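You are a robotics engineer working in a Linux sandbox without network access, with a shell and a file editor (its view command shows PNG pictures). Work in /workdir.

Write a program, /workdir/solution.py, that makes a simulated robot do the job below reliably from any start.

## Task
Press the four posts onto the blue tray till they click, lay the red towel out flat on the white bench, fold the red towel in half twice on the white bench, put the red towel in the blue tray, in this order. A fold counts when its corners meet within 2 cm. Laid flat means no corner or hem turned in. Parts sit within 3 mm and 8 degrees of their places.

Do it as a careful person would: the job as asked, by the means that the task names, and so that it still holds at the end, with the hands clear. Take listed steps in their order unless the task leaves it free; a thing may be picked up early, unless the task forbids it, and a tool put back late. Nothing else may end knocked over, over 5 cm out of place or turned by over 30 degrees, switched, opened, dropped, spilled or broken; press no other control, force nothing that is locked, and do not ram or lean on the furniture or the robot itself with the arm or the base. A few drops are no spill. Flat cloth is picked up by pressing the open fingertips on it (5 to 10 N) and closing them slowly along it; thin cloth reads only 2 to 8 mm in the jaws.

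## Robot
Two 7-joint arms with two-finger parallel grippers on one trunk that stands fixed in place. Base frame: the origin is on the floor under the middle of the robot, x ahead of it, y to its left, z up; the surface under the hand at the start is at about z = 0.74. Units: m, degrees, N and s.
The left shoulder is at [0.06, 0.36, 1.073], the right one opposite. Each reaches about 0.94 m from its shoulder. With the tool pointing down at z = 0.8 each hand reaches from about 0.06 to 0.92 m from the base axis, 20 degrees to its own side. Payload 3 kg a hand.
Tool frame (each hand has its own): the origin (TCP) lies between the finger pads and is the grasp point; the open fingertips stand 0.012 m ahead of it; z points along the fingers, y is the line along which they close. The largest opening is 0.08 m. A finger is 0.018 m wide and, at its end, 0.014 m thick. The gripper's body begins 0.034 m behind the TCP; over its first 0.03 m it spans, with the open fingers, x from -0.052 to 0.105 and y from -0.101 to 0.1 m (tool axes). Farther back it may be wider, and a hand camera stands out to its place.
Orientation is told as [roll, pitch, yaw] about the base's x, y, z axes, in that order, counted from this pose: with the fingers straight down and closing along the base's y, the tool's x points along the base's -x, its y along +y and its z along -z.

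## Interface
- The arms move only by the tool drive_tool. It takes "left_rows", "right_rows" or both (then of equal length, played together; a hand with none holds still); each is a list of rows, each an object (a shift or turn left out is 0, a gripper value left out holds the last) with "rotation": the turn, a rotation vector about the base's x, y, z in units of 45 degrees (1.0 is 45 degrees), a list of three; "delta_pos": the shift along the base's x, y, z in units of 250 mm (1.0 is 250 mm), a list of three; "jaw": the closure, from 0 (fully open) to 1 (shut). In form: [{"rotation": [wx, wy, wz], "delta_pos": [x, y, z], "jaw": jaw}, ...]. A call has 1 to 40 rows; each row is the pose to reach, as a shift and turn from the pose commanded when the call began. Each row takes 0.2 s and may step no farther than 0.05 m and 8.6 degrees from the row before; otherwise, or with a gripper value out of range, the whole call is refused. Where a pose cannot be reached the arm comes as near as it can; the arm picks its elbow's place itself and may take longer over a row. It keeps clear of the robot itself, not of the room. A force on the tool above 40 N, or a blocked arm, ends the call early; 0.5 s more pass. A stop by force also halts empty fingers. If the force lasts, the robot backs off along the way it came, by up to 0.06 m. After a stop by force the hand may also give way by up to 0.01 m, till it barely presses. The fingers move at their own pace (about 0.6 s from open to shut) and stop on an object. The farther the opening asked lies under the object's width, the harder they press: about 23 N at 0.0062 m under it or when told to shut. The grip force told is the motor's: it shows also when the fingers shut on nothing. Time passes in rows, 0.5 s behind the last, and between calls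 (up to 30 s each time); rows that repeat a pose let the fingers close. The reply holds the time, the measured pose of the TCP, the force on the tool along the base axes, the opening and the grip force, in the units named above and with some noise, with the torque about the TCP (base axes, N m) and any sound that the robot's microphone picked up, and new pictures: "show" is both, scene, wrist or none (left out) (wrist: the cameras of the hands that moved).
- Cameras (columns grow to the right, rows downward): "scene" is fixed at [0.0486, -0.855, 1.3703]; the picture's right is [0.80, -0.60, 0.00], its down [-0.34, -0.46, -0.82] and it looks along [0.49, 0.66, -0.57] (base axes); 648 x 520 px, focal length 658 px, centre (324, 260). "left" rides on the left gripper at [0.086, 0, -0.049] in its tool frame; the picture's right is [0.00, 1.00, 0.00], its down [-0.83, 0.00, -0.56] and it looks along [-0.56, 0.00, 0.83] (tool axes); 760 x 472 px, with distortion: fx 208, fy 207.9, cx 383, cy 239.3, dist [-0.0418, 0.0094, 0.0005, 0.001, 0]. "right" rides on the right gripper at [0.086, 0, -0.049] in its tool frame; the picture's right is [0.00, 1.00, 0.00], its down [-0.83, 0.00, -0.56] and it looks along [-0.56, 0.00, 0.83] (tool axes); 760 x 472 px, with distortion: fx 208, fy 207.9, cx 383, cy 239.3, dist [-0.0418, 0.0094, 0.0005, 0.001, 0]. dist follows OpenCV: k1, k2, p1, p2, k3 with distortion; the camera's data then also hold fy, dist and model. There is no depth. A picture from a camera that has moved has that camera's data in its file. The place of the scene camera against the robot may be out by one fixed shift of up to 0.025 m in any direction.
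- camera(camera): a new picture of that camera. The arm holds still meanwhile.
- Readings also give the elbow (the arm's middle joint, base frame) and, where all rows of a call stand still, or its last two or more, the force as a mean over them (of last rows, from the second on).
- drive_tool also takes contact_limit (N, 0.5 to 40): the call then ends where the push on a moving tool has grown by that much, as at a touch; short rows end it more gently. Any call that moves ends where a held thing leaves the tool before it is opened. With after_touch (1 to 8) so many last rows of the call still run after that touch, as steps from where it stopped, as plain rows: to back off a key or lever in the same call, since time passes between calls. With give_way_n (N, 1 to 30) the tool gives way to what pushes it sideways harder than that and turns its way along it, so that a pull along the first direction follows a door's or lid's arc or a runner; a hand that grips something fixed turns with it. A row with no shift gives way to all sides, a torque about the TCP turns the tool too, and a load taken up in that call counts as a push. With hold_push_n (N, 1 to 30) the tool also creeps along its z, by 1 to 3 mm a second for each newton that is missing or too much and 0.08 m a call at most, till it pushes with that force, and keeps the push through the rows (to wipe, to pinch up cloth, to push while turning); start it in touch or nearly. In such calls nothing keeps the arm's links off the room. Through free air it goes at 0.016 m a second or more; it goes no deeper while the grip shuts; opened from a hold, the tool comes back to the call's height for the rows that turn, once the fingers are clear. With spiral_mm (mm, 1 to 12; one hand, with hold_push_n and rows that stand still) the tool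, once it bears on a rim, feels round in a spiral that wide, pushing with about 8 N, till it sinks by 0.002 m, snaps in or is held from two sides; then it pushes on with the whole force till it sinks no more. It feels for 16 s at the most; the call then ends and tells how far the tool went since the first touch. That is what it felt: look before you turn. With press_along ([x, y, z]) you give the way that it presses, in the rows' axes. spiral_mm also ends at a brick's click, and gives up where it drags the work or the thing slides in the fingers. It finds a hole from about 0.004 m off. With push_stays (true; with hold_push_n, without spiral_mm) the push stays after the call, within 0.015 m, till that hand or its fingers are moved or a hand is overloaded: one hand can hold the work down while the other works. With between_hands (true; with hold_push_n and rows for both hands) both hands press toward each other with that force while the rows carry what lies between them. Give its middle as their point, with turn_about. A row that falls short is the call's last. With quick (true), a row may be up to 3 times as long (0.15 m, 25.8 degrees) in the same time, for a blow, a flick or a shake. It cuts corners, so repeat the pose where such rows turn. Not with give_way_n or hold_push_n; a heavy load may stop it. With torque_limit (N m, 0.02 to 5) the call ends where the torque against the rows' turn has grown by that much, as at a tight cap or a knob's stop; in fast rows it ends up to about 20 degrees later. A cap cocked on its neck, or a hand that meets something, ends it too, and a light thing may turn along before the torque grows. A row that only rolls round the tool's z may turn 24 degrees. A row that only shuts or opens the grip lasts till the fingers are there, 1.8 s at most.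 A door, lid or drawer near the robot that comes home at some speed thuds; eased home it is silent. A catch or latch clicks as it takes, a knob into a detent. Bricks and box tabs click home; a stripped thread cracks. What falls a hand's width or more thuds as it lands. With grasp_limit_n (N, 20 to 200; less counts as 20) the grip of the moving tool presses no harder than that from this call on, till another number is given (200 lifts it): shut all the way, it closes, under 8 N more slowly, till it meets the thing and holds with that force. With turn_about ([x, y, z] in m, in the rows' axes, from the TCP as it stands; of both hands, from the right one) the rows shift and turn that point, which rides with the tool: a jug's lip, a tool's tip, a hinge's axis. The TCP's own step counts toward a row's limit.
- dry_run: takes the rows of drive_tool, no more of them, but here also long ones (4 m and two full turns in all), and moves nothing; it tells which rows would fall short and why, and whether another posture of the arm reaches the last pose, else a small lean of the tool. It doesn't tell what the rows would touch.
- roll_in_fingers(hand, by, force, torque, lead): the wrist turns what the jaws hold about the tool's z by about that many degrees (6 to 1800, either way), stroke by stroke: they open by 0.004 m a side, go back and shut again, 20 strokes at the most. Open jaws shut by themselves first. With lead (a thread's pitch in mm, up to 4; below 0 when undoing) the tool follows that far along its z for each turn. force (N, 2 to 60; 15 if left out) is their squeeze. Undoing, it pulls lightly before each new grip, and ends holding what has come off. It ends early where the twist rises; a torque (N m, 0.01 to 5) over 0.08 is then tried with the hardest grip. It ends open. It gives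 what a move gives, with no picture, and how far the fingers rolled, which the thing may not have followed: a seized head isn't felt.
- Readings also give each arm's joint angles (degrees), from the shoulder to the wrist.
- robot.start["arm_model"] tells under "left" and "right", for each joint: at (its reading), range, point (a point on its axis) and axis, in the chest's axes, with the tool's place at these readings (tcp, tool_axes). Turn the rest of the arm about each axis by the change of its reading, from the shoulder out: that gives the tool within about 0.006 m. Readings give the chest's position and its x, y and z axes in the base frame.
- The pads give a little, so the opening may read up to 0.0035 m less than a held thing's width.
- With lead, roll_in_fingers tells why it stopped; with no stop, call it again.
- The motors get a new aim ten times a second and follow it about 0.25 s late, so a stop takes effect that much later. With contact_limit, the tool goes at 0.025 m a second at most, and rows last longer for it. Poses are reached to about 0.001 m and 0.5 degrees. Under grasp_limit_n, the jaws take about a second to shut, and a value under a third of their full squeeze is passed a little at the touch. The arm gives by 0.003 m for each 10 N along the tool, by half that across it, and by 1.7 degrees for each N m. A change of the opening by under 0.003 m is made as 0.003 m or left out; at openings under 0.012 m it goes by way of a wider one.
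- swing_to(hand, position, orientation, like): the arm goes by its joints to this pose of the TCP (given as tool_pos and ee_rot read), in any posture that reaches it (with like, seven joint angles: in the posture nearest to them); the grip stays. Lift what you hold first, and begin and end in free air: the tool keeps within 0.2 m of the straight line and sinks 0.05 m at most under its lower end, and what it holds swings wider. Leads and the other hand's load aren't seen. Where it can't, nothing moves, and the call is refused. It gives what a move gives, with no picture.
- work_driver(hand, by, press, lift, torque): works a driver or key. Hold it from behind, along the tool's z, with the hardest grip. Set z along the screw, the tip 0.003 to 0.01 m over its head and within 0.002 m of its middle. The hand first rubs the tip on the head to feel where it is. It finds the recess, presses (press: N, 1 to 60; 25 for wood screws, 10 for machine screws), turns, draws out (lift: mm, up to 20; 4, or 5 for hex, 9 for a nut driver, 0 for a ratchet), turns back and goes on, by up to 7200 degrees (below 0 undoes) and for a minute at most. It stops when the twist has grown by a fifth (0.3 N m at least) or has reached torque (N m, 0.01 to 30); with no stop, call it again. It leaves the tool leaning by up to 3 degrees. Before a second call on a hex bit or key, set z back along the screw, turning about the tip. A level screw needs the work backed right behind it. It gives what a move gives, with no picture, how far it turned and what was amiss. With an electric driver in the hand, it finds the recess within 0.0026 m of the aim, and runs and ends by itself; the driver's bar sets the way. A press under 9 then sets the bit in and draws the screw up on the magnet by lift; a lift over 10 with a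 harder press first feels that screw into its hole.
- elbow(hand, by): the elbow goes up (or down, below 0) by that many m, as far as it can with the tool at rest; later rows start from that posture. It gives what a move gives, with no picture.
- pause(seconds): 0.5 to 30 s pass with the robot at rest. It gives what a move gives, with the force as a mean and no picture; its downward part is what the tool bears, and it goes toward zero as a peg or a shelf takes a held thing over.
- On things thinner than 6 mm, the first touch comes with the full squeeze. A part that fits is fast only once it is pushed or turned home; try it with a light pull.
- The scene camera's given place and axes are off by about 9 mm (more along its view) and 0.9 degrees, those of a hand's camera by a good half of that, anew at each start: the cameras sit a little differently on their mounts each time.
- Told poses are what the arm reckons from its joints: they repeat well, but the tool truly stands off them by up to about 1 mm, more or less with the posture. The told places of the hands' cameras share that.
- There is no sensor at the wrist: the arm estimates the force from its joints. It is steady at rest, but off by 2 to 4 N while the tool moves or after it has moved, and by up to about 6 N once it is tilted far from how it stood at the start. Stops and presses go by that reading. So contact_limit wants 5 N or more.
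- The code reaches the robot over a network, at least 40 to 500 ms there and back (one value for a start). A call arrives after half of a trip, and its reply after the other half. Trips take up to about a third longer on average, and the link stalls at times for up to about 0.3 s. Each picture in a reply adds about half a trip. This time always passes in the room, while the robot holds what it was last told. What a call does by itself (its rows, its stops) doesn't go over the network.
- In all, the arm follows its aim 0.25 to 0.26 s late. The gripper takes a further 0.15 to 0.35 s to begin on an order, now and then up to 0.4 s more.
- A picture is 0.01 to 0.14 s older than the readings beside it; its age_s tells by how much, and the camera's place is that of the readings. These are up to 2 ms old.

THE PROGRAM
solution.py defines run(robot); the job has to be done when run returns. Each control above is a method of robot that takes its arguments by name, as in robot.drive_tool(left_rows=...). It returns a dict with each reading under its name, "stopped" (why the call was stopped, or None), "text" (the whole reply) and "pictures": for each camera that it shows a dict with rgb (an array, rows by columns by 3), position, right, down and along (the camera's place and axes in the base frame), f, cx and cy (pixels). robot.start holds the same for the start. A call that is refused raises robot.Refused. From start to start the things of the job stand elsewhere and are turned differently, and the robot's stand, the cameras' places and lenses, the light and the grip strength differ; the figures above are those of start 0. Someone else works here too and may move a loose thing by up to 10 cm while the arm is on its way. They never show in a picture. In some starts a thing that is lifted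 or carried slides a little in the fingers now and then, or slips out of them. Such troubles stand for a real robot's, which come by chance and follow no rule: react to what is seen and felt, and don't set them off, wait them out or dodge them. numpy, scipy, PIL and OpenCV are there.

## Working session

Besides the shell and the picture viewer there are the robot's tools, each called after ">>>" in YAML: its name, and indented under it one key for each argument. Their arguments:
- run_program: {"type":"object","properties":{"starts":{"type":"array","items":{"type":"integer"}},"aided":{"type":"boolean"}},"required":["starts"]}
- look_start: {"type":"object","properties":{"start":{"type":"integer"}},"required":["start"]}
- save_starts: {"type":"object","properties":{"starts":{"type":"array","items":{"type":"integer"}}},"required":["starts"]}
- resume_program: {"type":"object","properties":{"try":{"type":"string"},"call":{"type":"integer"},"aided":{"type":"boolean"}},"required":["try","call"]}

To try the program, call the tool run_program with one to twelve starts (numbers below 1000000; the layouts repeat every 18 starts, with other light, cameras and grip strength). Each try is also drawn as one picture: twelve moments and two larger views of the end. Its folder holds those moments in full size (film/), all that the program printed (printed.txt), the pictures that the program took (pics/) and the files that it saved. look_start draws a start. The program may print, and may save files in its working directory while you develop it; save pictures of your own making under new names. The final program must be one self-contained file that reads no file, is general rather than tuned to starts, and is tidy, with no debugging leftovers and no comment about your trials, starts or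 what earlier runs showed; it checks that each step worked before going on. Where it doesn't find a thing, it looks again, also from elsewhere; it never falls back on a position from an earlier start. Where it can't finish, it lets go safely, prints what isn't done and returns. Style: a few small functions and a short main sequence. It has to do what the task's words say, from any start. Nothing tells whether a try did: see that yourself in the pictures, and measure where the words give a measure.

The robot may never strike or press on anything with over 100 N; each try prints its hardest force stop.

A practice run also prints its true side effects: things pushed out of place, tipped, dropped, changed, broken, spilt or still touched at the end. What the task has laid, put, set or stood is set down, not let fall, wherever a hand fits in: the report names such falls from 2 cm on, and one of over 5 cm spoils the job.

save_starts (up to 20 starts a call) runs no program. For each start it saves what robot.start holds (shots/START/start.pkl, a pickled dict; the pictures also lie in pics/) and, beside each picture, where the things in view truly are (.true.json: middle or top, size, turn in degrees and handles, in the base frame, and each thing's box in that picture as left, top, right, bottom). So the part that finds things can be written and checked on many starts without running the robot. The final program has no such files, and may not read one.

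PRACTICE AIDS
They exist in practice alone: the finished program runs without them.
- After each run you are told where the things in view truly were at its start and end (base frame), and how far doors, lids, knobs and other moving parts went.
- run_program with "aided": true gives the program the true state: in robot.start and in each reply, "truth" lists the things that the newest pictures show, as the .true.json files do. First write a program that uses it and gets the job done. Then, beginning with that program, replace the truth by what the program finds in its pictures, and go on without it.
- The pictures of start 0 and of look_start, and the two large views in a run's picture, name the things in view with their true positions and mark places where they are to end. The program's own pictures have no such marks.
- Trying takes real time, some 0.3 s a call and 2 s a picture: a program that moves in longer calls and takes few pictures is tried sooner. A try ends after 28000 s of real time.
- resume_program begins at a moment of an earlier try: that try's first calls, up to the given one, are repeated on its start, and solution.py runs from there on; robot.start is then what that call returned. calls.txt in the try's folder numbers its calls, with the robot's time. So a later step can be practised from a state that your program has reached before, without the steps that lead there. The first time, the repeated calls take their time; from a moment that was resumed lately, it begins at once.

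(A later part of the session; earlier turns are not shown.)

```bash
cd /workdir && cat src/70_fold.py src/80_tray.py src/90_main.py src/40_outline.py
```

```text
# ---------------------------------------------------------------- sliding and folding

def axis_near(towel, lie):
    """The direction of the towel's long axis that is nearest to one believed."""
    return lie + wrap(2 * (box_round(towel.rim)[3] - lie)) / 2


def slide(cell, start, goal, turn):
    """Press the open fingertips on the towel's middle, and shift and turn it. Tells what part of that one hand could do."""
    height = floor_at(cell, start) - BENCH + .004
    for part in (1, .5, .25):
        choices = []
        for arm in (cell.left, cell.right):
            lines = [[leaning(arm, start + along * (goal - start), height, yaw + along * turn) for along in np.linspace(0, part, 4)]
                     for yaw in range(0, 360, 30)]
            ways = [[above(line[0]), *line, above(line[-1])] for line in lines]
            choices += [(cost, arm, ways) for cost, _, _ in arm.plan(ways, swing=False, alone=True, count=1)]
        for _, arm, ways in sorted(choices, key=lambda choice: choice[0]):
            arm.other.park()
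            way = arm.swing(ways)
            if way is not None:
                arm.move([raised(way[1], .03), raised(way[1], .004)], speed=.12, opening=MAX_OPENING)
                push = {**pressing(arm, 5), 'press_along': [0, 0, -1]}
                arm.set_jaws([MAX_OPENING] * 8, **push)
                arm.move(raised(way[2:-1], arm.pose[2] - way[1, 2]), speed=.06, **push)
                arm.move([raised(arm.pose, .03), above(arm.pose)], speed=.12)
                log('SLID', arm.name, part, start, goal, turn)  # DEV
                return part
    raise Unfinished('the towel lies out of reach')


def shift_towel(cell, towel, lie, goal, turn):
    """Slide the towel, whose long axis points along lie, toward a place, turning it. Returns its outline and lie then.
    A single layer would wrinkle ahead of the fingers, so it is pulled by its leading edge and not turned."""
    middle, length, _, _ = box_round(towel.rim)
    lead = np.zeros(2)
    if length > .45:
        turn, lead = 0, unit(goal - middle) / np.abs(unit(goal - middle) @ spin(lie) / (TOWEL[::-1] / 2 - .03)).max()
    part = slide(cell, middle + lead, goal + lead, 1.05 * turn)
    towel = look_at_towel(cell, middle + part * (goal - middle), .2 + .4 * length)
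    return towel, axis_near(towel, lie + part * turn)


def hold_for_fold(cell, pair, size, pulls=(0, .05, .1, .15, .2)):
    """The best hold on an end's two corners to lift it till half of the towel hangs, and carry it over; or None.
    The hands pull the towel back as they lift it, if that brings the other end into better reach."""
    facing, half = bearing(pair[1].tip - pair[0].tip) + 90, size[1] / 2 - FLAP
    steps = [(0, half + .03), (half + .03) * heading(60), (half, .07), (1.43 * half, .004 if size is TOWEL else .008)]
    places, holds = sorted(scoops(pair), key=lambda place: place[0].tip @ heading(50)), []
    for pull in pulls:
        hold = Hold(cell, dict(zip((cell.right, cell.left), places)), facing)
        crease = hold.start[:2] + np.array([(.05 - pull, across * size[0]) for across in (-.5, 0, .5)]) @ spin(facing).T
        stations = [hold.start + [0, 0, .03, 0], *(hold.start + [*((ahead - pull) * heading(facing)), height, 0] for ahead, height in steps)]
        if room_for(cell, crease) > 0 and hold.plan(np.array(stations)):
            holds.append((hold.cost + 5 * pull, hold))
    return min(holds, key=lambda option: option[0], default=(0, None))[1]


def room_for(cell, spots):
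    """How far spots stay on the free part of the bench."""
    return np.min([cell.beside_tray(spots) - .015, cell.before_leaflet(spots, BENCH) - .005, spots[..., 0] - cell.front], axis=(0, -1))


def place_for_fold(cell, towel, size, ends):
    """The nearest place in which the towel can be folded well from one of its ends, and the turn that it needs; or None."""
    places, lies = [], ends if size is TOWEL else range(-90, 270, 10)
    for x, y, lie in itertools.product(np.arange(.14, .33, .02), np.arange(.3, .65, .03), lies):
        middle = np.array([cell.front + x, cell.tray[1] + y])
        tips = middle + (ROUND * size[::-1] / 2) @ spin(lie).T
        if room_for(cell, middle + (SQUARE * size[::-1]) @ spin(lie).T) > .01 and -20 < wrap(2 * lie + 90) / 2 + 45 < 110:
            hands = np.array([sorted(middle + (ahead * size[1] * heading(lie) + np.outer([-.5, .5], size[0] * heading(lie + 90))),
                                     key=lambda spot: spot @ heading(50)) for ahead in (.4, -.25)])
            cost = strain(cell.right, hands[:, 0]).sum() + strain(cell.left, hands[:, 1]).sum()
            turn = min((wrap(lie - end) for end in ends), key=abs)
            places.append((cost + 4 * np.linalg.norm(middle - towel.middle) + abs(turn) / 60, middle, turn, tips))
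    for _, middle, turn, tips in sorted(places, key=lambda place: place[0])[:40]:
        hold = hold_for_fold(cell, [Corner(tip, 0, 0, 1) for tip in tips[:2]], size, (0, .1))
        if hold and hold.cost < 2.2:
            return middle, turn
    return None


def meet_corners(hold, creased):
    """The poses in which the hands are to come down, by the corners that their cameras show below.
    A creased side stands up from the bench, and so tells wrongly how far aside it lies."""
    station, ahead, aside = hold.stations[-1], {}, []
    turn = spin(station[3])
    for arm, grip in hold.grips.items():
        spot, slant = carried(arm, grip, hold.start, [station])[0][:2], wrap(hold.corners[arm].outward - station[3])
        expected = spot + turn @ (spin(slant) @ hold.pinches[arm].shut * [1, -1] - [.009, 0])
        below = Outline(hold.cell, arm.look(), spot).corner_near(expected, station[3] + slant / 3, .09)
        log('BELOW', arm.name, below and below.tip, below and (below.tip - expected) @ turn, below and below.blunt)  # DEV
        if below:
            ahead[arm], shift = (below.tip - expected) @ turn
            aside += [shift] if creased is None or heading(hold.corners[arm].outward) @ heading(creased) < 0 else []
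    shifts = {arm: turn @ [ahead.get(arm, sum(ahead.values())), np.mean(aside or [0])] for arm in hold.grips}
    return {arm: carried(arm, grip, hold.start, [station + [*shifts[arm], 0, 0]])[0] for arm, grip in hold.grips.items()}


def carry_over(hold, creased):
    """Bring the held end down on the other one. Tells whether it stayed in the hands."""
    cell, ahead = hold.cell, np.array([*heading(hold.start[3]), 0, 0, 0])
    towel_truth(cell, 'taken')  # DEV
    hold.follow(hold.stations[:2], .14)
    held = hold.follow(hold.stations[2:-1], .14)
    ends = meet_corners(hold, creased)
    towel_truth(cell, 'near')  # DEV
    cell.drive({arm: [raised(end - .02 * ahead, .025), end] for arm, end in ends.items()}, speed=.1, ease=3)
    for a in hold.grips: a.look()  # DEV
    towel_truth(cell, 'landed')  # DEV
    hold.unroll()
    for a in hold.grips: a.look()  # DEV
    towel_truth(cell, 'unrolled')  # DEV
    return held


def fold_towel(cell, towel, size, lie, ends=(0, 180)):
    """Fold the towel in half, by the end that its long axis points to (0) or by the other (180).
    Returns its outline and the direction from its middle to the crease, or None."""
    for attempt in range(6):
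        lie, corners = axis_near(towel, lie), towel.as_rectangle(size, .04)
        if corners is None:
            return None
        pairs = {end: max(corners[:2], corners[2:], key=lambda pair: pair[0].tip @ heading(lie + end)) for end in ends}
        holds = {end: hold for end in ends if (hold := hold_for_fold(cell, pairs[end], size))}
        if attempt < 2 and all(hold.cost > 2.5 for hold in holds.values()) or not holds:
            place = place_for_fold(cell, towel, size, [lie + end for end in ends])
            log('PLACE', place)  # DEV
            if place is not None:
                towel, lie = shift_towel(cell, towel, lie, *place)
                continue
        if not holds:
            if size is TOWEL:
                turn_over(cell, towel, corners)
            return None
        end = min(holds, key=lambda end: holds[end].cost)
        hold = holds[end]
        if hold.take():
            held = carry_over(hold, None if size is TOWEL else lie - 90)
            towel = look_at_towel(cell, hold.stations[-1, :2] + (FLAP - size[1] / 4) * heading(hold.start[3]), .33)
            return (towel, lie + end) if held and towel.as_rectangle(HALF if size is TOWEL else QUARTER, .03) else None
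        towel = look_at_towel(cell, towel.middle)
    return None


# ---------------------------------------------------------------- into the tray

# The folded towel is drawn in between two posts by its heart, the corner where both creases meet. Its side is 1 if the
# short edge then trails on the left and -1 if on the right. The heart's ways through a long and a short side of the tray
# are given as (inside the rim, toward that side, height).
WAYS_IN = [np.array([(-.03, 0, .012), (-.005, 0, .03), (.07, -.02, .03), (.11, -.02, .022), (.18, .02, .022), (.22, .02, .03),
                     (.278, 0, .03), (.278, 0, .02)]),
           np.array([(-.03, -.055, .012), (-.005, -.055, .04), (.09, -.065, .04), (.15, -.068, .025), (.24, -.072, .022),
                     (.305, -.078, .022), (.305, -.078, .018)])]
TO_HEART, HEART_ANGLE = np.linalg.norm(QUARTER) / 2, bearing(QUARTER[::-1])
HEART_PINCH = Pinch((-.02, 0), (-.02, 0), .065, [(turn, tilt, tilt / 30) for turn in (0, 180) for tilt in (0, 15)])


def way_in(cell, side):
    """The cost of the best way into the tray, and the heart's stations along it."""
    options = []
    for quarter, skew in itertools.product(range(4), range(-15, 26, 5)):
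        inward, (inside, aside, heights) = cell.tray[2] + 90 * quarter, WAYS_IN[quarter % 2].T
        aside = side * (aside + (inside - .1) * np.tan(np.radians(skew)) * (inside < (.25, .1)[quarter % 2]))
        spots = cell.tray[:2] + np.c_[inside - TRAY_HALF[quarter % 2], aside] @ spin(inward).T
        facing = inward + side * skew
        rim = spots[0] - TO_HEART * heading(facing) + (SQUARE * QUARTER[::-1]) @ spin(facing + side * HEART_ANGLE).T
        room = min(cell.before_leaflet(rim, BENCH).min() - .015, (rim[:, 0].min() - cell.front + .03) / 2, 0)
        if heading(inward)[1] < -.3:
            cost = quarter % 2 + (skew / (20, 10)[quarter % 2]) ** 2 + (room / .012) ** 2
            options.append((cost, np.c_[spots, heights, np.full(len(spots), facing)]))
    return min(options, key=lambda option: option[0])


def bring_to_tray(cell, towel, lie, side):
    """Slide the folded towel till its heart points into the tray. Returns its outline and lie, and the way in."""
    for _ in range(6):
        locate_tray(cell)
        stations = way_in(cell, side)[1]
        goal, wanted = stations[0, :2] - TO_HEART * heading(stations[0, 3]), stations[0, 3] + side * HEART_ANGLE
        log('STAGING', box_round(towel.rim)[0] - goal, wrap(wanted - lie))  # DEV
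        if np.linalg.norm(box_round(towel.rim)[0] - goal) < .02 and abs(wrap(wanted - lie)) < 7:
            return towel, lie, stations
        towel, lie = shift_towel(cell, towel, lie, goal, wrap(wanted - lie))
    raise Unfinished('the folded towel could not be brought to the tray')


def draw_in(cell, towel, lie, side, stations):
    """Take the heart and draw the towel over the tray's rim. Tells whether the heart was taken."""
    corners, outward = towel.as_rectangle(QUARTER, .04), lie - side * 45
    if corners is None:
        raise Unfinished('the towel has come unfolded')
    heart = max(corners, key=lambda corner: corner.tip @ heading(outward))._replace(outward=outward)
    facing = stations[0, 3] + wrap(lie - side * HEART_ANGLE - stations[0, 3])
    holds = [Hold(cell, {arm: (heart, HEART_PINCH)}, facing) for arm in (cell.right, cell.left)]
    stations = np.array([holds[0].start + [0, 0, .012, 0], *(stations[1:] + [*(spin(outward) @ HEART_PINCH.shut), 0, 0])])
    hold = next((hold for hold in holds if hold.plan(stations)), None)
    if hold is None:
        raise Unfinished('the folded towel could not be drawn into the tray')
    if not hold.take():
        return False
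    scene(cell, 'taken'); hold.follow(stations[:3], .08); scene(cell, 'gate'); hold.follow(stations[3:5], .08); scene(cell, 'half in'); stations = stations[5:]  # DEV
    hold.follow(stations, .08)
    scene(cell, 'in')  # DEV
    hold.let_go(hold.grips, press=False)
    return True


def put_in_tray(cell, towel, lie, side):
    """Bring the folded towel to the tray, draw it in and square it up there."""
    for _ in range(3):
        towel, lie, stations = bring_to_tray(cell, towel, lie, side)
        drawn = draw_in(cell, towel, lie, side, stations)
        towel = look_at_towel(cell, cell.tray[:2] if drawn else towel.middle, .3)
        lie = axis_near(towel, lie)
        if cell.beside_tray(towel.middle) < 0:
            break
    for _ in range(4):
        log('INSIDE', cell.beside_tray(towel.rim).max(), wrap(2 * (cell.tray[2] + 90 - lie)) / 2)  # DEV
        if cell.beside_tray(towel.rim).max() < -.006:
            return
        if cell.beside_tray(towel.middle) < 0:
            towel, lie = shift_towel(cell, towel, lie, cell.tray[:2], wrap(2 * (cell.tray[2] + 90 - lie)) / 2)
    raise Unfinished('the towel does not lie wholly in the tray')


# ---------------------------------------------------------------- the job

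def spread_and_fold(cell, spot):
    """Lay the towel flat and fold it twice, starting afresh if a fold goes wrong. Returns its outline, lie and side."""
    for _ in range(3):
        towel = spread_towel(cell, spot)
        log('STAGE flat', cell.readings['time_s'])  # DEV
        spot, folded = towel.middle, fold_towel(cell, towel, TOWEL, 90)
        log('STAGE fold1', bool(folded), cell.readings['time_s'])  # DEV
        if folded:
            towel, first_crease = folded
            costs = {side: way_in(cell, side)[0] for side in (1, -1)}
            ends = [90 + 90 * side for side in costs if costs[side] < min(costs.values()) + 1]
            folded = fold_towel(cell, towel, HALF, first_crease + 90, ends)
            log('STAGE fold2', bool(folded), cell.readings['time_s'])  # DEV
        if folded:
            towel, second_crease = folded
            side = 1 if abs(wrap(second_crease - first_crease + 90)) < 90 else -1
            return towel, axis_near(towel, second_crease + 90 * side), side
    raise Unfinished('the towel could not be folded')


def do_job(cell):
    survey(cell)
    fit_posts(cell)
    log('STAGE posts done', cell.readings['time_s'])  # DEV
    spot = cell.heap.data.mean(0) if cell.heap else np.array([cell.front + .27, cell.tray[1] + .45])
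    cell.heap, cell.loose = None, []
    cell.left.park()
    cell.end = find_end(cell, cell.left.look())
    put_in_tray(cell, *spread_and_fold(cell, spot))
    log('STAGE done', cell.readings['time_s'])  # DEV


def clear_hand(arm):
    """Set down whatever the hand still holds, and take it away from the work."""
    if arm.read('grip_force') > 5 and arm.read('grip_width') > .0007:
        arm.move([[*arm.pose[:2], PINCH_Z, *arm.pose[3:]]], contact_limit=8)
        arm.set_jaws([POST_OPENING] * 2)
        lift_off(arm.cell, [arm])
    arm.park()


def run(robot):
    cell = Cell(robot)
    for step, subject in ((do_job, cell), (clear_hand, cell.left), (clear_hand, cell.right)):
        try:
            step(subject)
        except (Unfinished, robot.Refused) as trouble:
            print('Not done:', trouble)
        except Exception: log(traceback.format_exc()); print('FAILED')  # DEV
# ---------------------------------------------------------------- seeing the towel

PIXEL = 0.0015
Corner = namedtuple('Corner', 'tip outward blunt merit')
ROUND = np.array([(1, -1), (1, 1), (-1, 1), (-1, -1)])


class Outline:
    """The towel as a picture from a hand's camera shows it from above: its rim and the corners of that."""

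    def __init__(self, cell, view, near=None, z=BENCH + .004):
        self.origin = np.array([cell.front - .04, cell.tray[1] - .2])
        grid = level_grid(self.origin[0] + np.arange(0, BENCH_DEPTH + .04, PIXEL), np.arange(self.origin[1], cell.end, PIXEL), z)
        r, g, b = np.moveaxis(view.sample(grid), -1, 0) + .01
        pixels = view.pixels(grid)
        fingers = (pixels[..., 1] > 308) & (np.abs(pixels[..., 0] - view.lens[0, 2]) < 190)
        seen = (g > 1) & ~fingers & (view.eye[2] - z > .3 * np.linalg.norm(grid - view.eye, axis=-1))
        redness = cv2.GaussianBlur(np.log(r / g), (0, 0), 1)
        redness -= np.percentile(redness[seen & (b < 1.2 * r) & (g > .6 * np.median(g[seen]))], 30)
        cloth = (seen & (redness > .15) & (b > .72 * g) & (cell.before_leaflet(grid[..., :2], z) > 0)).astype(np.uint8)
        cloth = cv2.morphologyEx(cloth, cv2.MORPH_OPEN, np.ones((2, 2)), anchor=(0, 0), borderValue=0)
        cloth = cv2.morphologyEx(np.pad(cloth, 10), cv2.MORPH_CLOSE, cv2.getStructuringElement(cv2.MORPH_ELLIPSE, (17, 17)))
        rims = cv2.findContours(cloth[10:-10, 10:-10], cv2.RETR_EXTERNAL, cv2.CHAIN_APPROX_NONE)[0]
        if near is not None:
            rims = [rim for rim in rims if cv2.pointPolygonTest(rim, (near - self.origin)[::-1] / PIXEL, True) > -.06 / PIXEL]
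        rim = max(rims, key=cv2.contourArea, default=np.zeros((1, 1, 2), np.int32))
        inside = cv2.drawContours(np.zeros(seen.shape, np.uint8), [rim], 0, 1, cv2.FILLED)
        self.area, self.rim = cv2.contourArea(rim) * PIXEL ** 2, self.origin + PIXEL * rim[:, 0, ::-1]
        self.middle = self.origin + PIXEL * np.argwhere(inside).mean(0)
        self.cut = cv2.erode(seen.astype(np.uint8), np.ones((9, 9)))[rim[:, 0, 1], rim[:, 0, 0]] == 0
        slopes = np.gradient(cv2.GaussianBlur(np.clip(redness, 0, .6), (0, 0), 1.5))
        self.stripes = (slopes[0] + 1j * slopes[1]) * cv2.erode(inside, np.ones((9, 9)))
        self.corners = self.find_corners() if self.area > .001 else []

    def weave(self, spot):
        """Four times the stripes' direction near a spot, as a complex number that is longer the more they agree."""
        low = np.maximum(((spot - self.origin - .033) / PIXEL).astype(int), 0)
        slopes = self.stripes[low[0]:low[0] + 44, low[1]:low[1] + 44]
        return (np.abs(slopes) * np.exp(4j * np.angle(slopes))).sum() / (np.abs(slopes).sum() + 1e-6)

    def find_corners(self):
        """The rim's corners. Merit is near 1 for square ones along the stripes, as the towel's own are if they lie free."""
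        closed = np.vstack([self.rim, self.rim[:1]])
        lengths = np.r_[0, np.cumsum(np.linalg.norm(np.diff(closed, axis=0), axis=1))]
        rim = np.column_stack([np.interp(np.arange(0, lengths[-1], .002), lengths, part) for part in closed.T])
        ahead, behind = (np.roll(rim, shift, 0) - rim for shift in (-18, 18))
        angles = (bearing(behind.T) - bearing(ahead.T)) % 360
        corners = []
        for k in np.flatnonzero((angles < 130) & (angles == minimum_filter1d(angles, 31, mode='wrap'))):
            sides = [np.take(rim, k + way * np.arange(5, 24), 0, mode='wrap') for way in (1, -1)]
            ways = [unit(side[-6:].mean(0) - side[:6].mean(0)) for side in sides]
            meeting = np.linalg.lstsq(np.column_stack([ways[0], -ways[1]]), sides[1].mean(0) - sides[0].mean(0), rcond=None)[0]
            tip = sides[0].mean(0) + meeting[0] * ways[0]
            blunt = np.linalg.norm(tip - rim[k])
            outward, angle = bearing(-ways[0] - ways[1]), abs(wrap(bearing(ways[1]) - bearing(ways[0])))
            weave = -(self.weave(rim[k] - .04 * heading(outward)) * np.exp(-4j * np.radians(outward))).real
            if not self.cut[np.linalg.norm(self.rim - rim[k], axis=1) < .02].any():
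                merit = max(0, .5 + 1.3 * weave - max(abs(angle - 83) - 12, 0) / 50 - 25 * max(blunt - .005, 0))
                corners.append(Corner(rim[k] + (tip - rim[k]) * min(1, .005 / (blunt + 1e-6)), outward, blunt, merit))
        return corners

    def corner_near(self, spot, outward, within):
        """The corner nearest to a spot that points about that way; or None."""
        fitting = [corner for corner in self.corners
                   if np.linalg.norm(corner.tip - spot) < within and abs(wrap(corner.outward - outward)) < 40]
        return min(fitting, key=lambda corner: np.linalg.norm(corner.tip - spot), default=None)

    def runs_along(self, start, end):
        """Near 1 if the stripes on top follow the line between two spots of the rim, near 0 if another layer covers it."""
        inward = .035 * unit(self.middle - (start + end) / 2)
        weaves = np.array([self.weave(spot + inward) for spot in np.linspace(start, end, 9)[2:-2]])
        return np.sort((weaves / np.abs(weaves).mean() * np.exp(-4j * np.radians(bearing(end - start)))).real)[:3].mean()

    def as_rectangle(self, size, slack):
        """Where the straight sides meet, counterclockwise from a short side on, if the towel lies as a rectangle of this size.
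        Each of these corners is as blunt as the rim stays off it."""
        middle, length, width, yaw = box_round(self.rim)
        half, corners = np.array([length, width]) / 2, []
        for signs in ROUND:
            inside, lines = half - (self.rim - middle) @ spin(yaw) * signs, []
            for depth, along in (inside.T, inside.T[::-1]):
                side = (depth < .045) & (along > .4 * half.min()) & (along < 1.2 * half.min())
                if side.sum() < 20:
                    return None
                lines.append(np.polyfit(along[side], depth[side], 1))
            (a, b), (c, d) = lines
            tip = middle + spin(yaw) @ (signs * (half - np.linalg.solve([[1, -a], [-c, 1]], [b, d])))
            blunt = max(-cv2.pointPolygonTest(self.rim.astype(np.float32), tip.tolist(), True), 0)
            corners.append(Corner(tip, yaw + bearing(signs), blunt, 1))
        tips = np.array([corner.tip for corner in corners])
        sides = np.linalg.norm(np.roll(tips, -1, 0) - tips, axis=1)
        log('RECT', sides, self.area / np.prod(size), np.array([c.blunt for c in corners]))  # DEV
        return corners if np.abs(sides - np.tile(size, 2)).max() < slack and self.area > (1 - 4 * slack) * np.prod(size) else None
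```

```bash
cd /workdir && cat dev/pe.py dev/st.py dev/sm.py dev/pw.py dev/pv.py; python3 dev/pe.py 065 | head -80; python3 dev/sm.py 061
```

```text
import sys,glob,re,ast,numpy as np
rows=[]
for d in sorted(sum([glob.glob('/workdir/runs/%s_*'%a) for a in sys.argv[1:]],[])):
    H={'left':[],'right':[]}
    for l in open(d+'/log.txt'):
        m=re.search(r' t \S+ (left|right) (\[.*?\]) F (\[.*?\]) w (\S+)',l)
        if m: H[m.group(1)].append((ast.literal_eval(m.group(2)),ast.literal_eval(m.group(3)),float(m.group(4))))
        if ' AIM ' in l: H[l.split()[2]]=[]
        if 'PINCH' in l:
            for a in ast.literal_eval(re.search(r'\[.*?\]',l).group(0)):
                h=H[a]
                if len(h)<4: continue
                rows.append((d.split('start')[1],a[0],round(h[1][2],3),h[1][1][2],round(1000*(h[-2][0][2]-.752),1),h[-2][1][2],round(h[-2][0][4]),len(h)-3,h[-1][2]))
rows.sort(key=lambda r:r[3])
for r in rows:
    if r[-1]<.0007 or r[-1]>.02 or r[-2]>1: print(r)
ok=np.array([r[2:] for r in rows if .0007<r[-1]<.02]); print(len(ok),len(rows)); print(np.percentile(ok,[5,25,50,75,95],axis=0).round(3))
# sub-step motion of the corners in each fold, in (ahead, left) mm from where the fixed corners lay when 'near'
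import sys,glob,re,ast,numpy as np
for d in sorted(sum([glob.glob('/workdir/runs/%s*'%a) for a in sys.argv[1:]],[])):
    on=False; hand={}
    for l in open(d+'/log.txt'):
        m=re.search(r' t \S+ (left|right) (\[.*?\]) F (\[.*?\])',l)
        if m: hand[m.group(1)]=np.array(ast.literal_eval(m.group(2))+ast.literal_eval(m.group(3)))
        m=re.search(r'TOWEL (\w+) (\[\[.*\]\])',l)
        if not m: continue
        tag,c=m.group(1),np.array(ast.literal_eval(m.group(2)))
        if tag=='taken': h0=dict(hand)
        if tag=='near':
            on=True; ah=sum(hand[a][:2]-h0[a][:2] for a in hand); ah/=np.linalg.norm(ah); R=np.column_stack([ah,[-ah[1],ah[0]]])
            groups={}
            for a in ('left','right'):
                ks=[k for k in range(4) if np.linalg.norm(c[k,:2]-hand[a][:2])<np.linalg.norm(c[k,:2]-hand['left' if a=='right' else 'right'][:2])]
                if ks: lo=[k for k in ks if c[k,2]<.775]; groups[a]=(lo,[k for k in ks if k not in lo],c[lo,:2].mean(0))
            print(d.split('/')[-1],'fold toward',round(np.degrees(np.arctan2(ah[1],ah[0]))))
        if on:
            f=lambda p,o:'%4d %3d %2d'%(*(1000*(p[:2]-o)@R),1000*(p[2]-.74))
            print('  %-9s'%tag,' || '.join('%s hand %s F%4.1f low %s top %s'%(a[0].upper(),f(hand[a],o),hand[a][7],'|'.join(f(c[k],o) for k in lo),'|'.join(f(c[k],o) for k in hi)) for a,(lo,hi,o) in groups.items()))
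        if tag=='seen': on=False
import sys,glob,re,ast,itertools,numpy as np
for d in sorted(glob.glob('/workdir/runs/%s_*'%sys.argv[1])):
    if len(sys.argv)>2 and d.split('start')[1] not in sys.argv[2:]: continue
    L=open(d+'/log.txt').read().split('\n'); out=[]; last=None; n=0; stage=0
    def g():
        c=last; dd=lambda i,j,k=2:int(1000*np.linalg.norm((c[i]-c[j])[:k]))
        return dd
    for l in L:
        if ' TOWEL ' in l:
            m=re.search(r'(\[\[.*\]\]) (\S+)',l); last=np.array(ast.literal_eval(m.group(1))); op=m.group(2)
            if stage==0 and 'seen' in l: out.append(op[1:])
        w=l.split()
        if 'FAULTS' in l: out.append('F%s'%w[-1])
        if 'PINCH' in l and re.search(r'0\.000\d?[,\]]|\b0\.0[,\]]|0\.0[2-7]',l): out.append('miss')
        if 'SLID' in l: out.append('sl')
        if 'STAGE' in l:
            s=w[2]
            if s=='flat': dd=g(); out.append('\n   flat@%s %s z%s'%(w[0],[dd(0,1),dd(1,2),dd(2,3),dd(3,0)],(1000*(last[:,2]-.74)).round().astype(int).tolist())); stage=1
            elif s=='fold1': dd=g(); out.append('F1@%s %s 03:%d/%d 12:%d/%d'%(w[0],w[3],dd(0,3),dd(0,3,3),dd(1,2),dd(1,2,3))); stage=1 if w[3]=='True' else 0
            elif s in('fold2','done'): dd=g(); out.append('\n   %s@%s %s %s max3d %d'%(s,w[0],w[3],[dd(i,j) for i,j in itertools.combinations(range(4),2)],max(dd(i,j,3) for i,j in itertools.combinations(range(4),2)))); stage=0 if w[3]=='False' else 1
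            else: out.append('%s@%s'%(s,w[0]))
    print(d.split('/')[-1],' '.join(out))
# pw.py cols run:n run:n ... hand pictures with true corners
exec(open('/workdir/dev/off.py').read())
ims=[];labs=[]
for a in sys.argv[2:]:
    run,ns=a.split(':')
    for n in eval('['+ns+']'):
      for n in (n if hasattr(n,'__iter__') else [n]):
        fs=sorted(glob.glob('/workdir/runs/%s/p*.pkl'%run)); f=fs[n-1 if n>0 else n]
        v=load(f); im=np.ascontiguousarray(np.clip(v.picture['rgb']*200./np.percentile(v.picture['rgb'],90),0,255).astype(np.uint8)[...,::-1]); c=truthc(v)
        if c is not None:
            for k,p in enumerate(c):
                u=tuple(int(x) for x in np.clip(v.pixels(p),-999,9999)); cv2.circle(im,u,2,(0,255,0),1); cv2.putText(im,str(k),(u[0]+4,u[1]+4),0,.45,(255,255,0),1)
        if 'scene' not in f: im=im[110:390,200:570]
        ims.append(im); labs.append(run[1:].replace('start','')+' '+f.split('/')[-1][1:6])
save(ims,int(sys.argv[1]),315,238,labs)
exec(open('/workdir/dev/off.py').read())
d=sorted(glob.glob('/workdir/runs/*'))[-1] if len(sys.argv)<4 else glob.glob('/workdir/runs/'+sys.argv[3]+'*')[0]
fs=sorted(glob.glob(d+'/p*.pkl')); sel=eval(sys.argv[1]); cols=int(sys.argv[2])
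fs=[f for f in fs if int(f.split('/')[-1][1:4]) in sel]; ims=[]
for f in fs:
    v=load(f); im=np.ascontiguousarray(v.picture['rgb'][...,::-1]); im=cv2.resize(im,None,fx=2,fy=2,interpolation=cv2.INTER_CUBIC); c=truthc(v)
    if c is not None:
        for k,p in enumerate(v.pixels(c)): u=tuple((2*p+.5).round().astype(int).clip(-5000,5000).tolist()); cv2.circle(im,u,4,(0,255,0),1); cv2.putText(im,str(k),(u[0]+5,u[1]+5),0,.6,(255,255,0),2)
    ims.append(im[0:750,0:1000] if 'scene' in f else im[330:810,446:1086] if v.pose[2]<.9 else im[100:760,320:1200])
w=1560//cols; save(ims,cols,w,w*3//4,[f.split('/')[-1][:-4] for f in fs])
061_start18 posts@296 .22 .33 .35 .35 .35 .35 .35 .35 miss miss .28 .28 .35 .35 .35 .35 .35 .41 .56 .46 miss miss miss
061_start21 posts@387 .24 miss miss .45 .59 .97 F0 
   flat@1192 [348, 516, 334, 499] z[10, 4, 1, 2] F1@1371 True 03:11/12 12:9/9 sl 
   fold2@1595 True [10, 12, 9, 8, 19, 18] max3d 24 sl sl 
   done@1955 563.0 [12, 16, 9, 9, 22, 23] max3d 28
061_start22 posts@279 .24 miss .42 .53 .79 .97 F0 
   flat@1183 [343, 514, 344, 506] z[4, 1, 2, 7] F1@1423 True 03:22/26 12:18/22 
   fold2@1630 True [10, 21, 26, 13, 16, 10] max3d 28 sl sl 
   done@1998 515.7 [10, 26, 30, 17, 20, 18] max3d 32
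061_start24 posts@399 .2 .33 .33 .35 .56 miss .94 F2 .95 F2 .98 F1 .99 F0 
   flat@1723 [343, 497, 349, 511] z[5, 21, 9, 1] F1@1912 True 03:14/15 12:15/15 
   fold2@2127 True [6, 18, 16, 14, 10, 11] max3d 22 sl sl 
   done@2420 690.9 [7, 21, 15, 16, 8, 18] max3d 23
061_start25 posts@260 .25 .33 .5 .94 F3 .95 F2 .96 F0 
   flat@1262 [350, 516, 346, 497] z[7, 1, 5, 12] F1@1457 True 03:9/9 12:20/21 
   fold2@1654 True [23, 15, 7, 8, 24, 17] max3d 24 sl sl 
   done@1983 513.4 [22, 14, 7, 8, 24, 17] max3d 24
061_start27 
061_start28 posts@393 .2 .4 .57 .92 F2 .97 F2 miss miss miss miss .96 F2 .97 F2 miss miss miss miss .97 F2 .98 F2 miss miss miss miss .95 F4 .98 F1 miss miss miss miss .97 F1 .98 F0 
   flat@2593 [338, 511, 343, 506] z[2, 1, 1, -16] sl F1@2838 True 03:12/12 12:11/17 
   fold2@3017 True [18, 9, 7, 16, 23, 9] max3d 28 sl sl 
   done@3323 997.8 [18, 10, 4, 16, 21, 9] max3d 27
061_start29 posts@315 .22 .38 miss .57 .97 F1 .97 F1 miss .98 F0 
   flat@1321 [356, 497, 352, 508] z[1, 1, 8, 6] F1@1503 True 03:59/60 12:17/27 
   fold2@1695 True [6, 63, 61, 67, 65, 2] max3d 67 sl sl 
   done@2010 583.6 [13, 59, 65, 70, 77, 9] max3d 77
061_start31 posts@358 .21 .41 .53 miss miss miss .93 F3 .93 F3 miss miss miss miss .92 F3 .92 F3 .92 F3 .93 F3 miss miss miss miss .93 F3 .95 F3 miss miss miss miss .96 F2 .98 F0 
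   flat@2990 [344, 508, 349, 510] z[7, 8, 1, 15] miss miss miss miss miss miss miss miss F1@3758 True 03:8/8 12:1/1 
   fold2@3927 True [5, 4, 10, 3, 11, 8] max3d 13 sl sl sl sl
061_start32 posts@297 .23 .34 .54 miss miss .5 .96 F2 .97 F2 .91 F4 .92 F4 .99 F0 
   flat@2123 [339, 509, 348, 506] z[9, 12, 3, 8] F1@2327 True 03:21/21 12:32/38 
   fold2@2545 True [9, 42, 19, 47, 16, 34] max3d 47 sl miss sl 
   done@3029 816.8 [7, 42, 27, 45, 24, 32] max3d 45
061_start33 posts@312 .23 .45 .79 .97 F0 
   flat@992 [346, 477, 350, 514] z[4, 16, 7, 1] F1@1198 True 03:10/15 12:11/13 
   fold2@1395 True [14, 9, 6, 16, 12, 14] max3d 16 sl sl 
   done@1708 523.0 [10, 6, 5, 14, 10, 11] max3d 16
061_start34 posts@332 .23 .28 .29 .46 miss .88 F4 .89 F4 .71 miss miss .87 .92 F2 .94 F2 .88 .97 F0 
   flat@2476 [342, 497, 345, 507] z[9, 1, 7, 2] F1@2657 True 03:15/17 12:5/18 
   fold2@2851 True [14, 18, 2, 5, 15, 18] max3d 20 sl sl 
   done@3068 894.7 [15, 18, 3, 3, 17, 20] max3d 20Traceback (most recent call last):
  File "/workdir/dev/pe.py", line 10, in <module>
    for a in ast.literal_eval(re.search(r'\[.*?\]',l).group(0)):
             ~~~~~~~~~~~~~~~~^^^^^^^^^^^^^^^^^^^^^^^^^^^^^^^^^^
    node_or_string = parse(node_or_string.lstrip(" \t"), mode='eval')
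    return compile(source, filename, mode, flags,
                   _feature_version=feature_version, optimize=optimize)
  File "<unknown>", line 1
    [[*arm.pose[:2]
     ^
SyntaxError: '[' was never closed
```

```bash
cd /workdir && sed -i "s/if 'PINCH' in l:/if ' PINCH [' in l:/" dev/pe.py && python3 dev/pe.py 065 | head -70; python3 dev/pe.py 061 | tail -6
```

```text
('19', 'l', 0.04, -1.5, 2.0, 5.5, 0, 1, 0.0)
('19', 'l', 0.04, -1.2, 3.4, 5.2, -12, 1, 0.0)
('43', 'r', 0.04, -1.1, 3.3, 6.2, -11, 1, 0.0)
('26', 'r', 0.04, -1.0, 2.4, 6.5, 5, 1, 0.0)
('49', 'l', 0.04, -0.9, -5.7, -1.4, 0, 1, 0.0)
('35', 'r', 0.04, -0.7, 2.1, 6.4, 0, 1, 0.0003)
('26', 'l', 0.04, -0.6, -0.3, 3.4, 0, 3, 0.0)
('49', 'l', 0.04, -0.6, -22.0, -0.8, 0, 1, 0.0)
('49', 'l', 0.04, -0.5, -17.4, -1.0, 0, 1, 0.0)
('135', 'r', 0.065, -0.3, 2.4, 3.1, 14, 2, 0.0032)
('30', 'l', 0.04, -0.2, 2.5, 6.7, 0, 1, 0.0)
('47', 'l', 0.04, -0.2, 0.1, 0.1, 0, 3, 0.012)
('35', 'r', 0.04, -0.1, 0.4, -1.4, 0, 3, 0.0058)
('49', 'l', 0.04, -0.1, 0.6, 2.4, 0, 3, 0.0027)
('135', 'r', 0.04, 0.1, 0.7, 1.9, 0, 3, 0.0023)
('35', 'l', 0.04, 0.1, 0.1, 1.0, 0, 3, 0.0125)
('35', 'r', 0.04, 0.1, 2.3, 7.2, 0, 1, 0.0)
('36', 'l', 0.04, 0.1, 0.4, 2.1, 0, 2, 0.0034)
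('49', 'l', 0.04, 0.1, -6.0, -0.8, 0, 1, 0.0)
('35', 'l', 0.04, 0.3, 2.6, 5.7, -22, 1, 0.0)
('50', 'r', 0.04, 0.3, -0.2, 6.0, 0, 2, 0.0032)
('23', 'r', 0.04, 0.5, 2.0, 8.0, 0, 1, 0.0003)
('26', 'l', 0.04, 0.6, 4.1, 8.2, 0, 1, 0.0)
('30', 'r', 0.04, 0.6, 2.5, 7.7, 0, 1, 0.0)
('50', 'r', 0.04, 0.6, 1.2, 6.7, 0, 1, 0.0)
('36', 'r', 0.04, 1.0, 0.4, 1.5, 0, 3, 0.0148)
('49', 'r', 0.04, 1.0, 1.8, 7.9, 0, 1, 0.0)
('19', 'r', 0.065, 1.2, 1.7, 3.1, 0, 3, 0.0029)
('36', 'l', 0.04, 1.2, 2.2, 9.5, -16, 1, 0.0)
('46', 'r', 0.04, 1.2, 0.7, 4.1, 0, 3, 0.0034)
('46', 'r', 0.065, 1.3, 0.7, 4.7, 0, 3, 0.0027)
('30', 'l', 0.04, 1.5, -0.1, 4.2, 0, 3, 0.0)
('36', 'r', 0.04, 1.5, 1.8, 8.1, 0, 1, 0.0)
('19', 'r', 0.04, 1.6, 0.4, 4.9, 0, 2, 0.0028)
('36', 'r', 0.04, 1.6, 0.3, 5.5, 0, 2, 0.0031)
('36', 'l', 0.04, 1.7, 2.2, 0.1, -16, 3, 0.0124)
('43', 'l', 0.04, 1.7, 3.3, 4.9, -22, 2, 0.002)
('35', 'l', 0.04, 1.9, 0.0, 0.7, 0, 3, 0.0186)
('43', 'l', 0.04, 1.9, 0.9, 5.8, 1, 2, 0.0104)
('19', 'r', 0.04, 2.0, 0.4, 2.1, 0, 3, 0.0148)
('23', 'l', 0.04, 3.5, 2.7, 10.6, 0, 1, 0.0003)
179 202
[[ 4.00e-02 -1.11e+00  4.00e-01  2.37e+00 -1.60e+01  1.00e+00  2.00e-03]
 [ 4.00e-02 -3.00e-01  1.80e+00  6.00e+00  0.00e+00  1.00e+00  2.00e-03]
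 [ 4.00e-02  3.00e-01  2.30e+00  7.00e+00  0.00e+00  1.00e+00  3.00e-03]
 [ 4.10e-02  1.15e+00  3.10e+00  8.10e+00  0.00e+00  1.00e+00  3.00e-03]
 [ 5.60e-02  2.00e+00  4.50e+00  9.82e+00  1.51e+01  3.00e+00  9.00e-03]]
 [ 4.800e-02  6.000e-01  2.250e+00  7.000e+00  0.000e+00  1.000e+00
   3.000e-03]
 [ 5.600e-02  1.325e+00  3.300e+00  7.525e+00  0.000e+00  1.000e+00
   3.000e-03]
 [ 6.500e-02  2.445e+00  4.390e+00  9.045e+00  1.335e+01  3.000e+00
   9.000e-03]]
```

```bash
cd /workdir && grep -E 'TOWEL seen|PAIRS|HOLD|PINCH \[|SPAN|kept|STAGE' runs/065_start43/log.txt | grep -v 'HOLD.*None' | sed -e 's/TOWEL seen \[\[.*\]\]/SEEN/' | cut -c1-230 | tail -n +22 | head -120
```

```text
 251 SEEN 0.25 0.821 {'12': 67}
 251 PAIRS []
 252 HOLD ['left'] [0.6312, 0.217, 0.0, 132.9375] [0.58, 0.0011, 0.003, 270.0] [1.3106]
 258 kept 21 left
 325 PINCH ['left'] [0.0036]
 486 kept 22 left
 486 SEEN 0.39 0.77 {}
 486 PAIRS [(np.float64(0.17), [[0.59, -0.01], [0.62, 0.52]], False), (np.float64(0.04), [[0.59, -0.01], [0.53, 0.51]], False)]
 486 HOLD ['right', 'left'] [0.6009, 0.2534, 0.0, -2.982] [0.816, 0.2261, 0.003, 0.0] [3.1875, 0.0141]
 496 kept 23 right
 498 kept 24 left
 613 PINCH ['right', 'left'] [0.0036, 0.0028]
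 658 SPAN 0.5785
 724 kept 25 left
 724 SEEN 0.6 0.767 {}
 724 PAIRS [(np.float64(0.29), [[0.84, -0.1], [0.85, 0.5]], False), (np.float64(1.41), [[0.84, -0.1], [0.56, 0.31]], np.True_), (np.float64(0.02), [[0.88, -0.05], [0.85, 0.5]], False)]
 725 HOLD ['left'] [0.8421, 0.479, 0.0, 64.4031] [0.7249, 0.5619, 0.003, 75.0] [1.9587]
 732 kept 26 left
 778 PINCH ['left'] [0.0028]
 861 kept 27 left
 861 SEEN 0.45 0.767 {}
 861 PAIRS [(np.float64(0.55), [[0.62, -0.03], [0.72, 0.57]], False), (np.float64(-0.12), [[0.7, 0.01], [0.72, 0.57]], False)]
 862 HOLD ['right', 'left'] [0.6706, 0.2737, 0.0, -9.4411] [0.816, 0.2261, 0.003, 0.0] [2.5188, 0.0]
 872 kept 28 right
 874 kept 29 left
 961 PINCH ['right', 'left'] [0.0028, 0.0104]
1001 SPAN 0.5801
1079 kept 30 left
1079 SEEN 0.58 0.761 {}
1079 PAIRS [(np.float64(-0.6), [[0.83, -0.08], [0.82, 0.52]], False), (np.float64(-0.26), [[0.83, -0.08], [0.56, 0.36]], False), (np.float64(1.45), [[0.82, 0.52], [0.55, 0.11]], np.True_)]
1080 HOLD ['right', 'left'] [0.6913, 0.3118, 0.0, -33.3666] [0.816, 0.2261, 0.003, 0.0] [1.3902, 0.0438]
1088 kept 31 right
1090 kept 32 left
1162 PINCH ['right', 'left'] [0.0022, 0.0022]
1197 SPAN 0.4956
1289 kept 33 left
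1289 SEEN 0.47 0.762 {}
1289 PAIRS [(np.float64(-3.05), [[0.85, -0.02], [0.8, 0.48]], np.True_), (np.float64(0.4), [[0.8, 0.48], [0.51, -0.05]], False)]
1289 HOLD ['right', 'left'] [0.6653, 0.2123, 0.0, 151.2677] [0.479, 0.1961, 0.003, 180.0] [2.6097, 3.162]
1297 kept 34 right
1298 kept 35 left
1377 PINCH ['right', 'left'] [0.0022, 0.0022]
1448 kept 36 left
1451 kept 37 left
1454 kept 38 left
1454 SEEN 0.33 0.786 {}
1454 PAIRS [(np.float64(-0.34), [[0.86, 0.14], [0.46, 0.48]], False)]
1454 HOLD ['left'] [0.9075, 0.3539, 0.0, -8.1328] [0.58, 0.0011, 0.003, -90.0] [0.5938]
1458 kept 39 left
1503 PINCH ['left'] [0.002]
1591 kept 40 left
1591 SEEN 0.48 0.776 {}
1591 PAIRS [(np.float64(0.55), [[0.56, 0.0], [0.45, 0.55]], False)]
1591 HOLD ['right', 'left'] [0.5077, 0.2768, 0.0, 191.9628] [0.479, 0.1961, 0.003, 180.0] [2.7332, 1.9549]
1602 kept 41 right
1604 kept 42 left
1662 PINCH ['right', 'left'] [0.0026, 0.0018]
1688 SPAN 0.58
1782 kept 43 left
1782 SEEN 0.58 0.765 {}
1782 PAIRS [(np.float64(0.04), [[0.47, -0.09], [0.46, 0.5]], False)]
1782 HOLD ['right', 'left'] [0.4676, 0.207, 0.0, 180.7208] [0.479, 0.1961, 0.003, 180.0] [2.6184, 2.833]
1801 kept 44 right
1804 kept 45 left
1917 PINCH ['right', 'left'] [0.0028, 0.0018]
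1968 SPAN 0.5798
2055 kept 46 left
2055 SEEN 0.59 0.766 {}
2055 PAIRS [(np.float64(2.65), [[0.45, -0.09], [0.75, 0.27]], False), (np.float64(-0.63), [[0.45, -0.09], [0.46, 0.49]], False), (np.float64(2.47), [[0.73, 0.08], [0.46, 0.49]], False)]
2055 HOLD ['right', 'left'] [0.5948, 0.0978, 0.0, -40.045] [0.816, 0.2261, 0.003, 0.0] [2.235, 0.0763]
2069 kept 47 right
2071 kept 48 left
2222 PINCH ['right', 'left'] [0.0026, 0.0028]
2293 SPAN 0.4462
2395 kept 49 left
2395 SEEN 0.52 0.77 {}
2395 PAIRS [(np.float64(-0.04), [[0.82, 0.01], [0.48, 0.45]], False), (np.float64(0.23), [[0.87, 0.03], [0.48, 0.45]], False)]
2396 HOLD ['left'] [0.8061, 0.4357, 0.0, 44.3986] [0.7249, 0.5619, 0.003, 75.0] [2.4]
2403 kept 50 left
2475 PINCH ['left'] [0.0028]
2660 kept 51 left
2660 SEEN 0.4 0.768 {}
2660 PAIRS [(np.float64(0.3), [[0.67, 0.01], [0.71, 0.58]], False), (np.float64(0.34), [[0.71, 0.02], [0.71, 0.58]], False)]
2661 HOLD ['right', 'left'] [0.7023, 0.2969, 0.0, -0.0052] [0.816, 0.2261, 0.003, 0.0] [0.5608, 0.0028]
2671 kept 52 right
2672 kept 53 left
2764 PINCH ['right', 'left'] [0.0034, 0.0038]
2790 SPAN 0.5798
2889 kept 54 left
2889 SEEN 0.59 0.765 {}
2890 PAIRS [(np.float64(1.54), [[0.57, 0.13], [0.84, 0.54]], np.True_), (np.float64(-0.75), [[0.83, -0.08], [0.84, 0.54]], False), (np.float64(2.74), [[0.83, -0.08], [0.58, 0.36]], False)]
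2891 HOLD ['right', 'left'] [0.7099, 0.3258, 0.0, -34.0045] [0.816, 0.2261, 0.003, 0.0] [1.2411, 0.0465]
2897 kept 55 right
2899 kept 56 left
2943 PINCH ['right', 'left'] [0.0, 0.0028]
2953 kept 57 right
2976 PINCH ['right'] [0.0026]
3003 SPAN 0.4922
```

```bash
cd /workdir && python3 dev/pw.py 5 065_start43:20,22,25,27,30,33,38,40,43,46,49,51,54 065_start49:-1 && grep -E 'TOWEL seen' runs/065_start43/log.txt | cut -c1-200
```

```text
 251 TOWEL seen [[0.61, 0.165, 0.741], [0.713, 0.2, 0.741], [0.78, 0.204, 0.788], [0.797, 0.387, 0.741]] 0.25 0.821 {'12': 67}
 486 TOWEL seen [[0.636, 0.024, 0.741], [0.524, 0.235, 0.744], [0.623, 0.478, 0.743], [0.525, 0.377, 0.747]] 0.39 0.77 {}
 724 TOWEL seen [[0.878, -0.047, 0.741], [0.655, 0.097, 0.741], [0.844, 0.497, 0.742], [0.561, 0.308, 0.756]] 0.6 0.767 {}
 861 TOWEL seen [[0.62, -0.027, 0.741], [0.599, 0.154, 0.741], [0.713, 0.585, 0.744], [0.682, 0.323, 0.741]] 0.45 0.767 {}
1079 TOWEL seen [[0.825, -0.077, 0.753], [0.549, 0.112, 0.741], [0.819, 0.539, 0.748], [0.556, 0.347, 0.755]] 0.58 0.761 {}
1289 TOWEL seen [[0.511, -0.056, 0.748], [0.841, -0.025, 0.755], [0.8, 0.479, 0.748], [0.72, 0.169, 0.753]] 0.47 0.762 {}
1454 TOWEL seen [[0.854, 0.144, 0.748], [0.922, 0.344, 0.758], [0.467, 0.476, 0.757], [0.779, 0.416, 0.772]] 0.33 0.786 {}
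1591 TOWEL seen [[0.587, 0.243, 0.742], [0.564, 0.001, 0.741], [0.659, 0.376, 0.741], [0.435, 0.529, 0.696]] 0.48 0.776 {}
1782 TOWEL seen [[0.694, 0.111, 0.745], [0.473, -0.085, 0.741], [0.727, 0.283, 0.741], [0.479, 0.499, 0.741]] 0.58 0.765 {}
2055 TOWEL seen [[0.732, 0.086, 0.741], [0.469, -0.096, 0.741], [0.749, 0.281, 0.741], [0.468, 0.481, 0.741]] 0.59 0.766 {}
2395 TOWEL seen [[0.768, 0.298, 0.741], [0.851, 0.025, 0.748], [0.823, 0.461, 0.743], [0.486, 0.446, 0.741]] 0.52 0.77 {}
2660 TOWEL seen [[0.709, 0.028, 0.755], [0.702, 0.175, 0.75], [0.709, 0.59, 0.746], [0.609, 0.415, 0.741]] 0.4 0.768 {}
2889 TOWEL seen [[0.829, -0.051, 0.765], [0.574, 0.128, 0.741], [0.834, 0.546, 0.741], [0.578, 0.352, 0.741]] 0.59 0.765 {}
```

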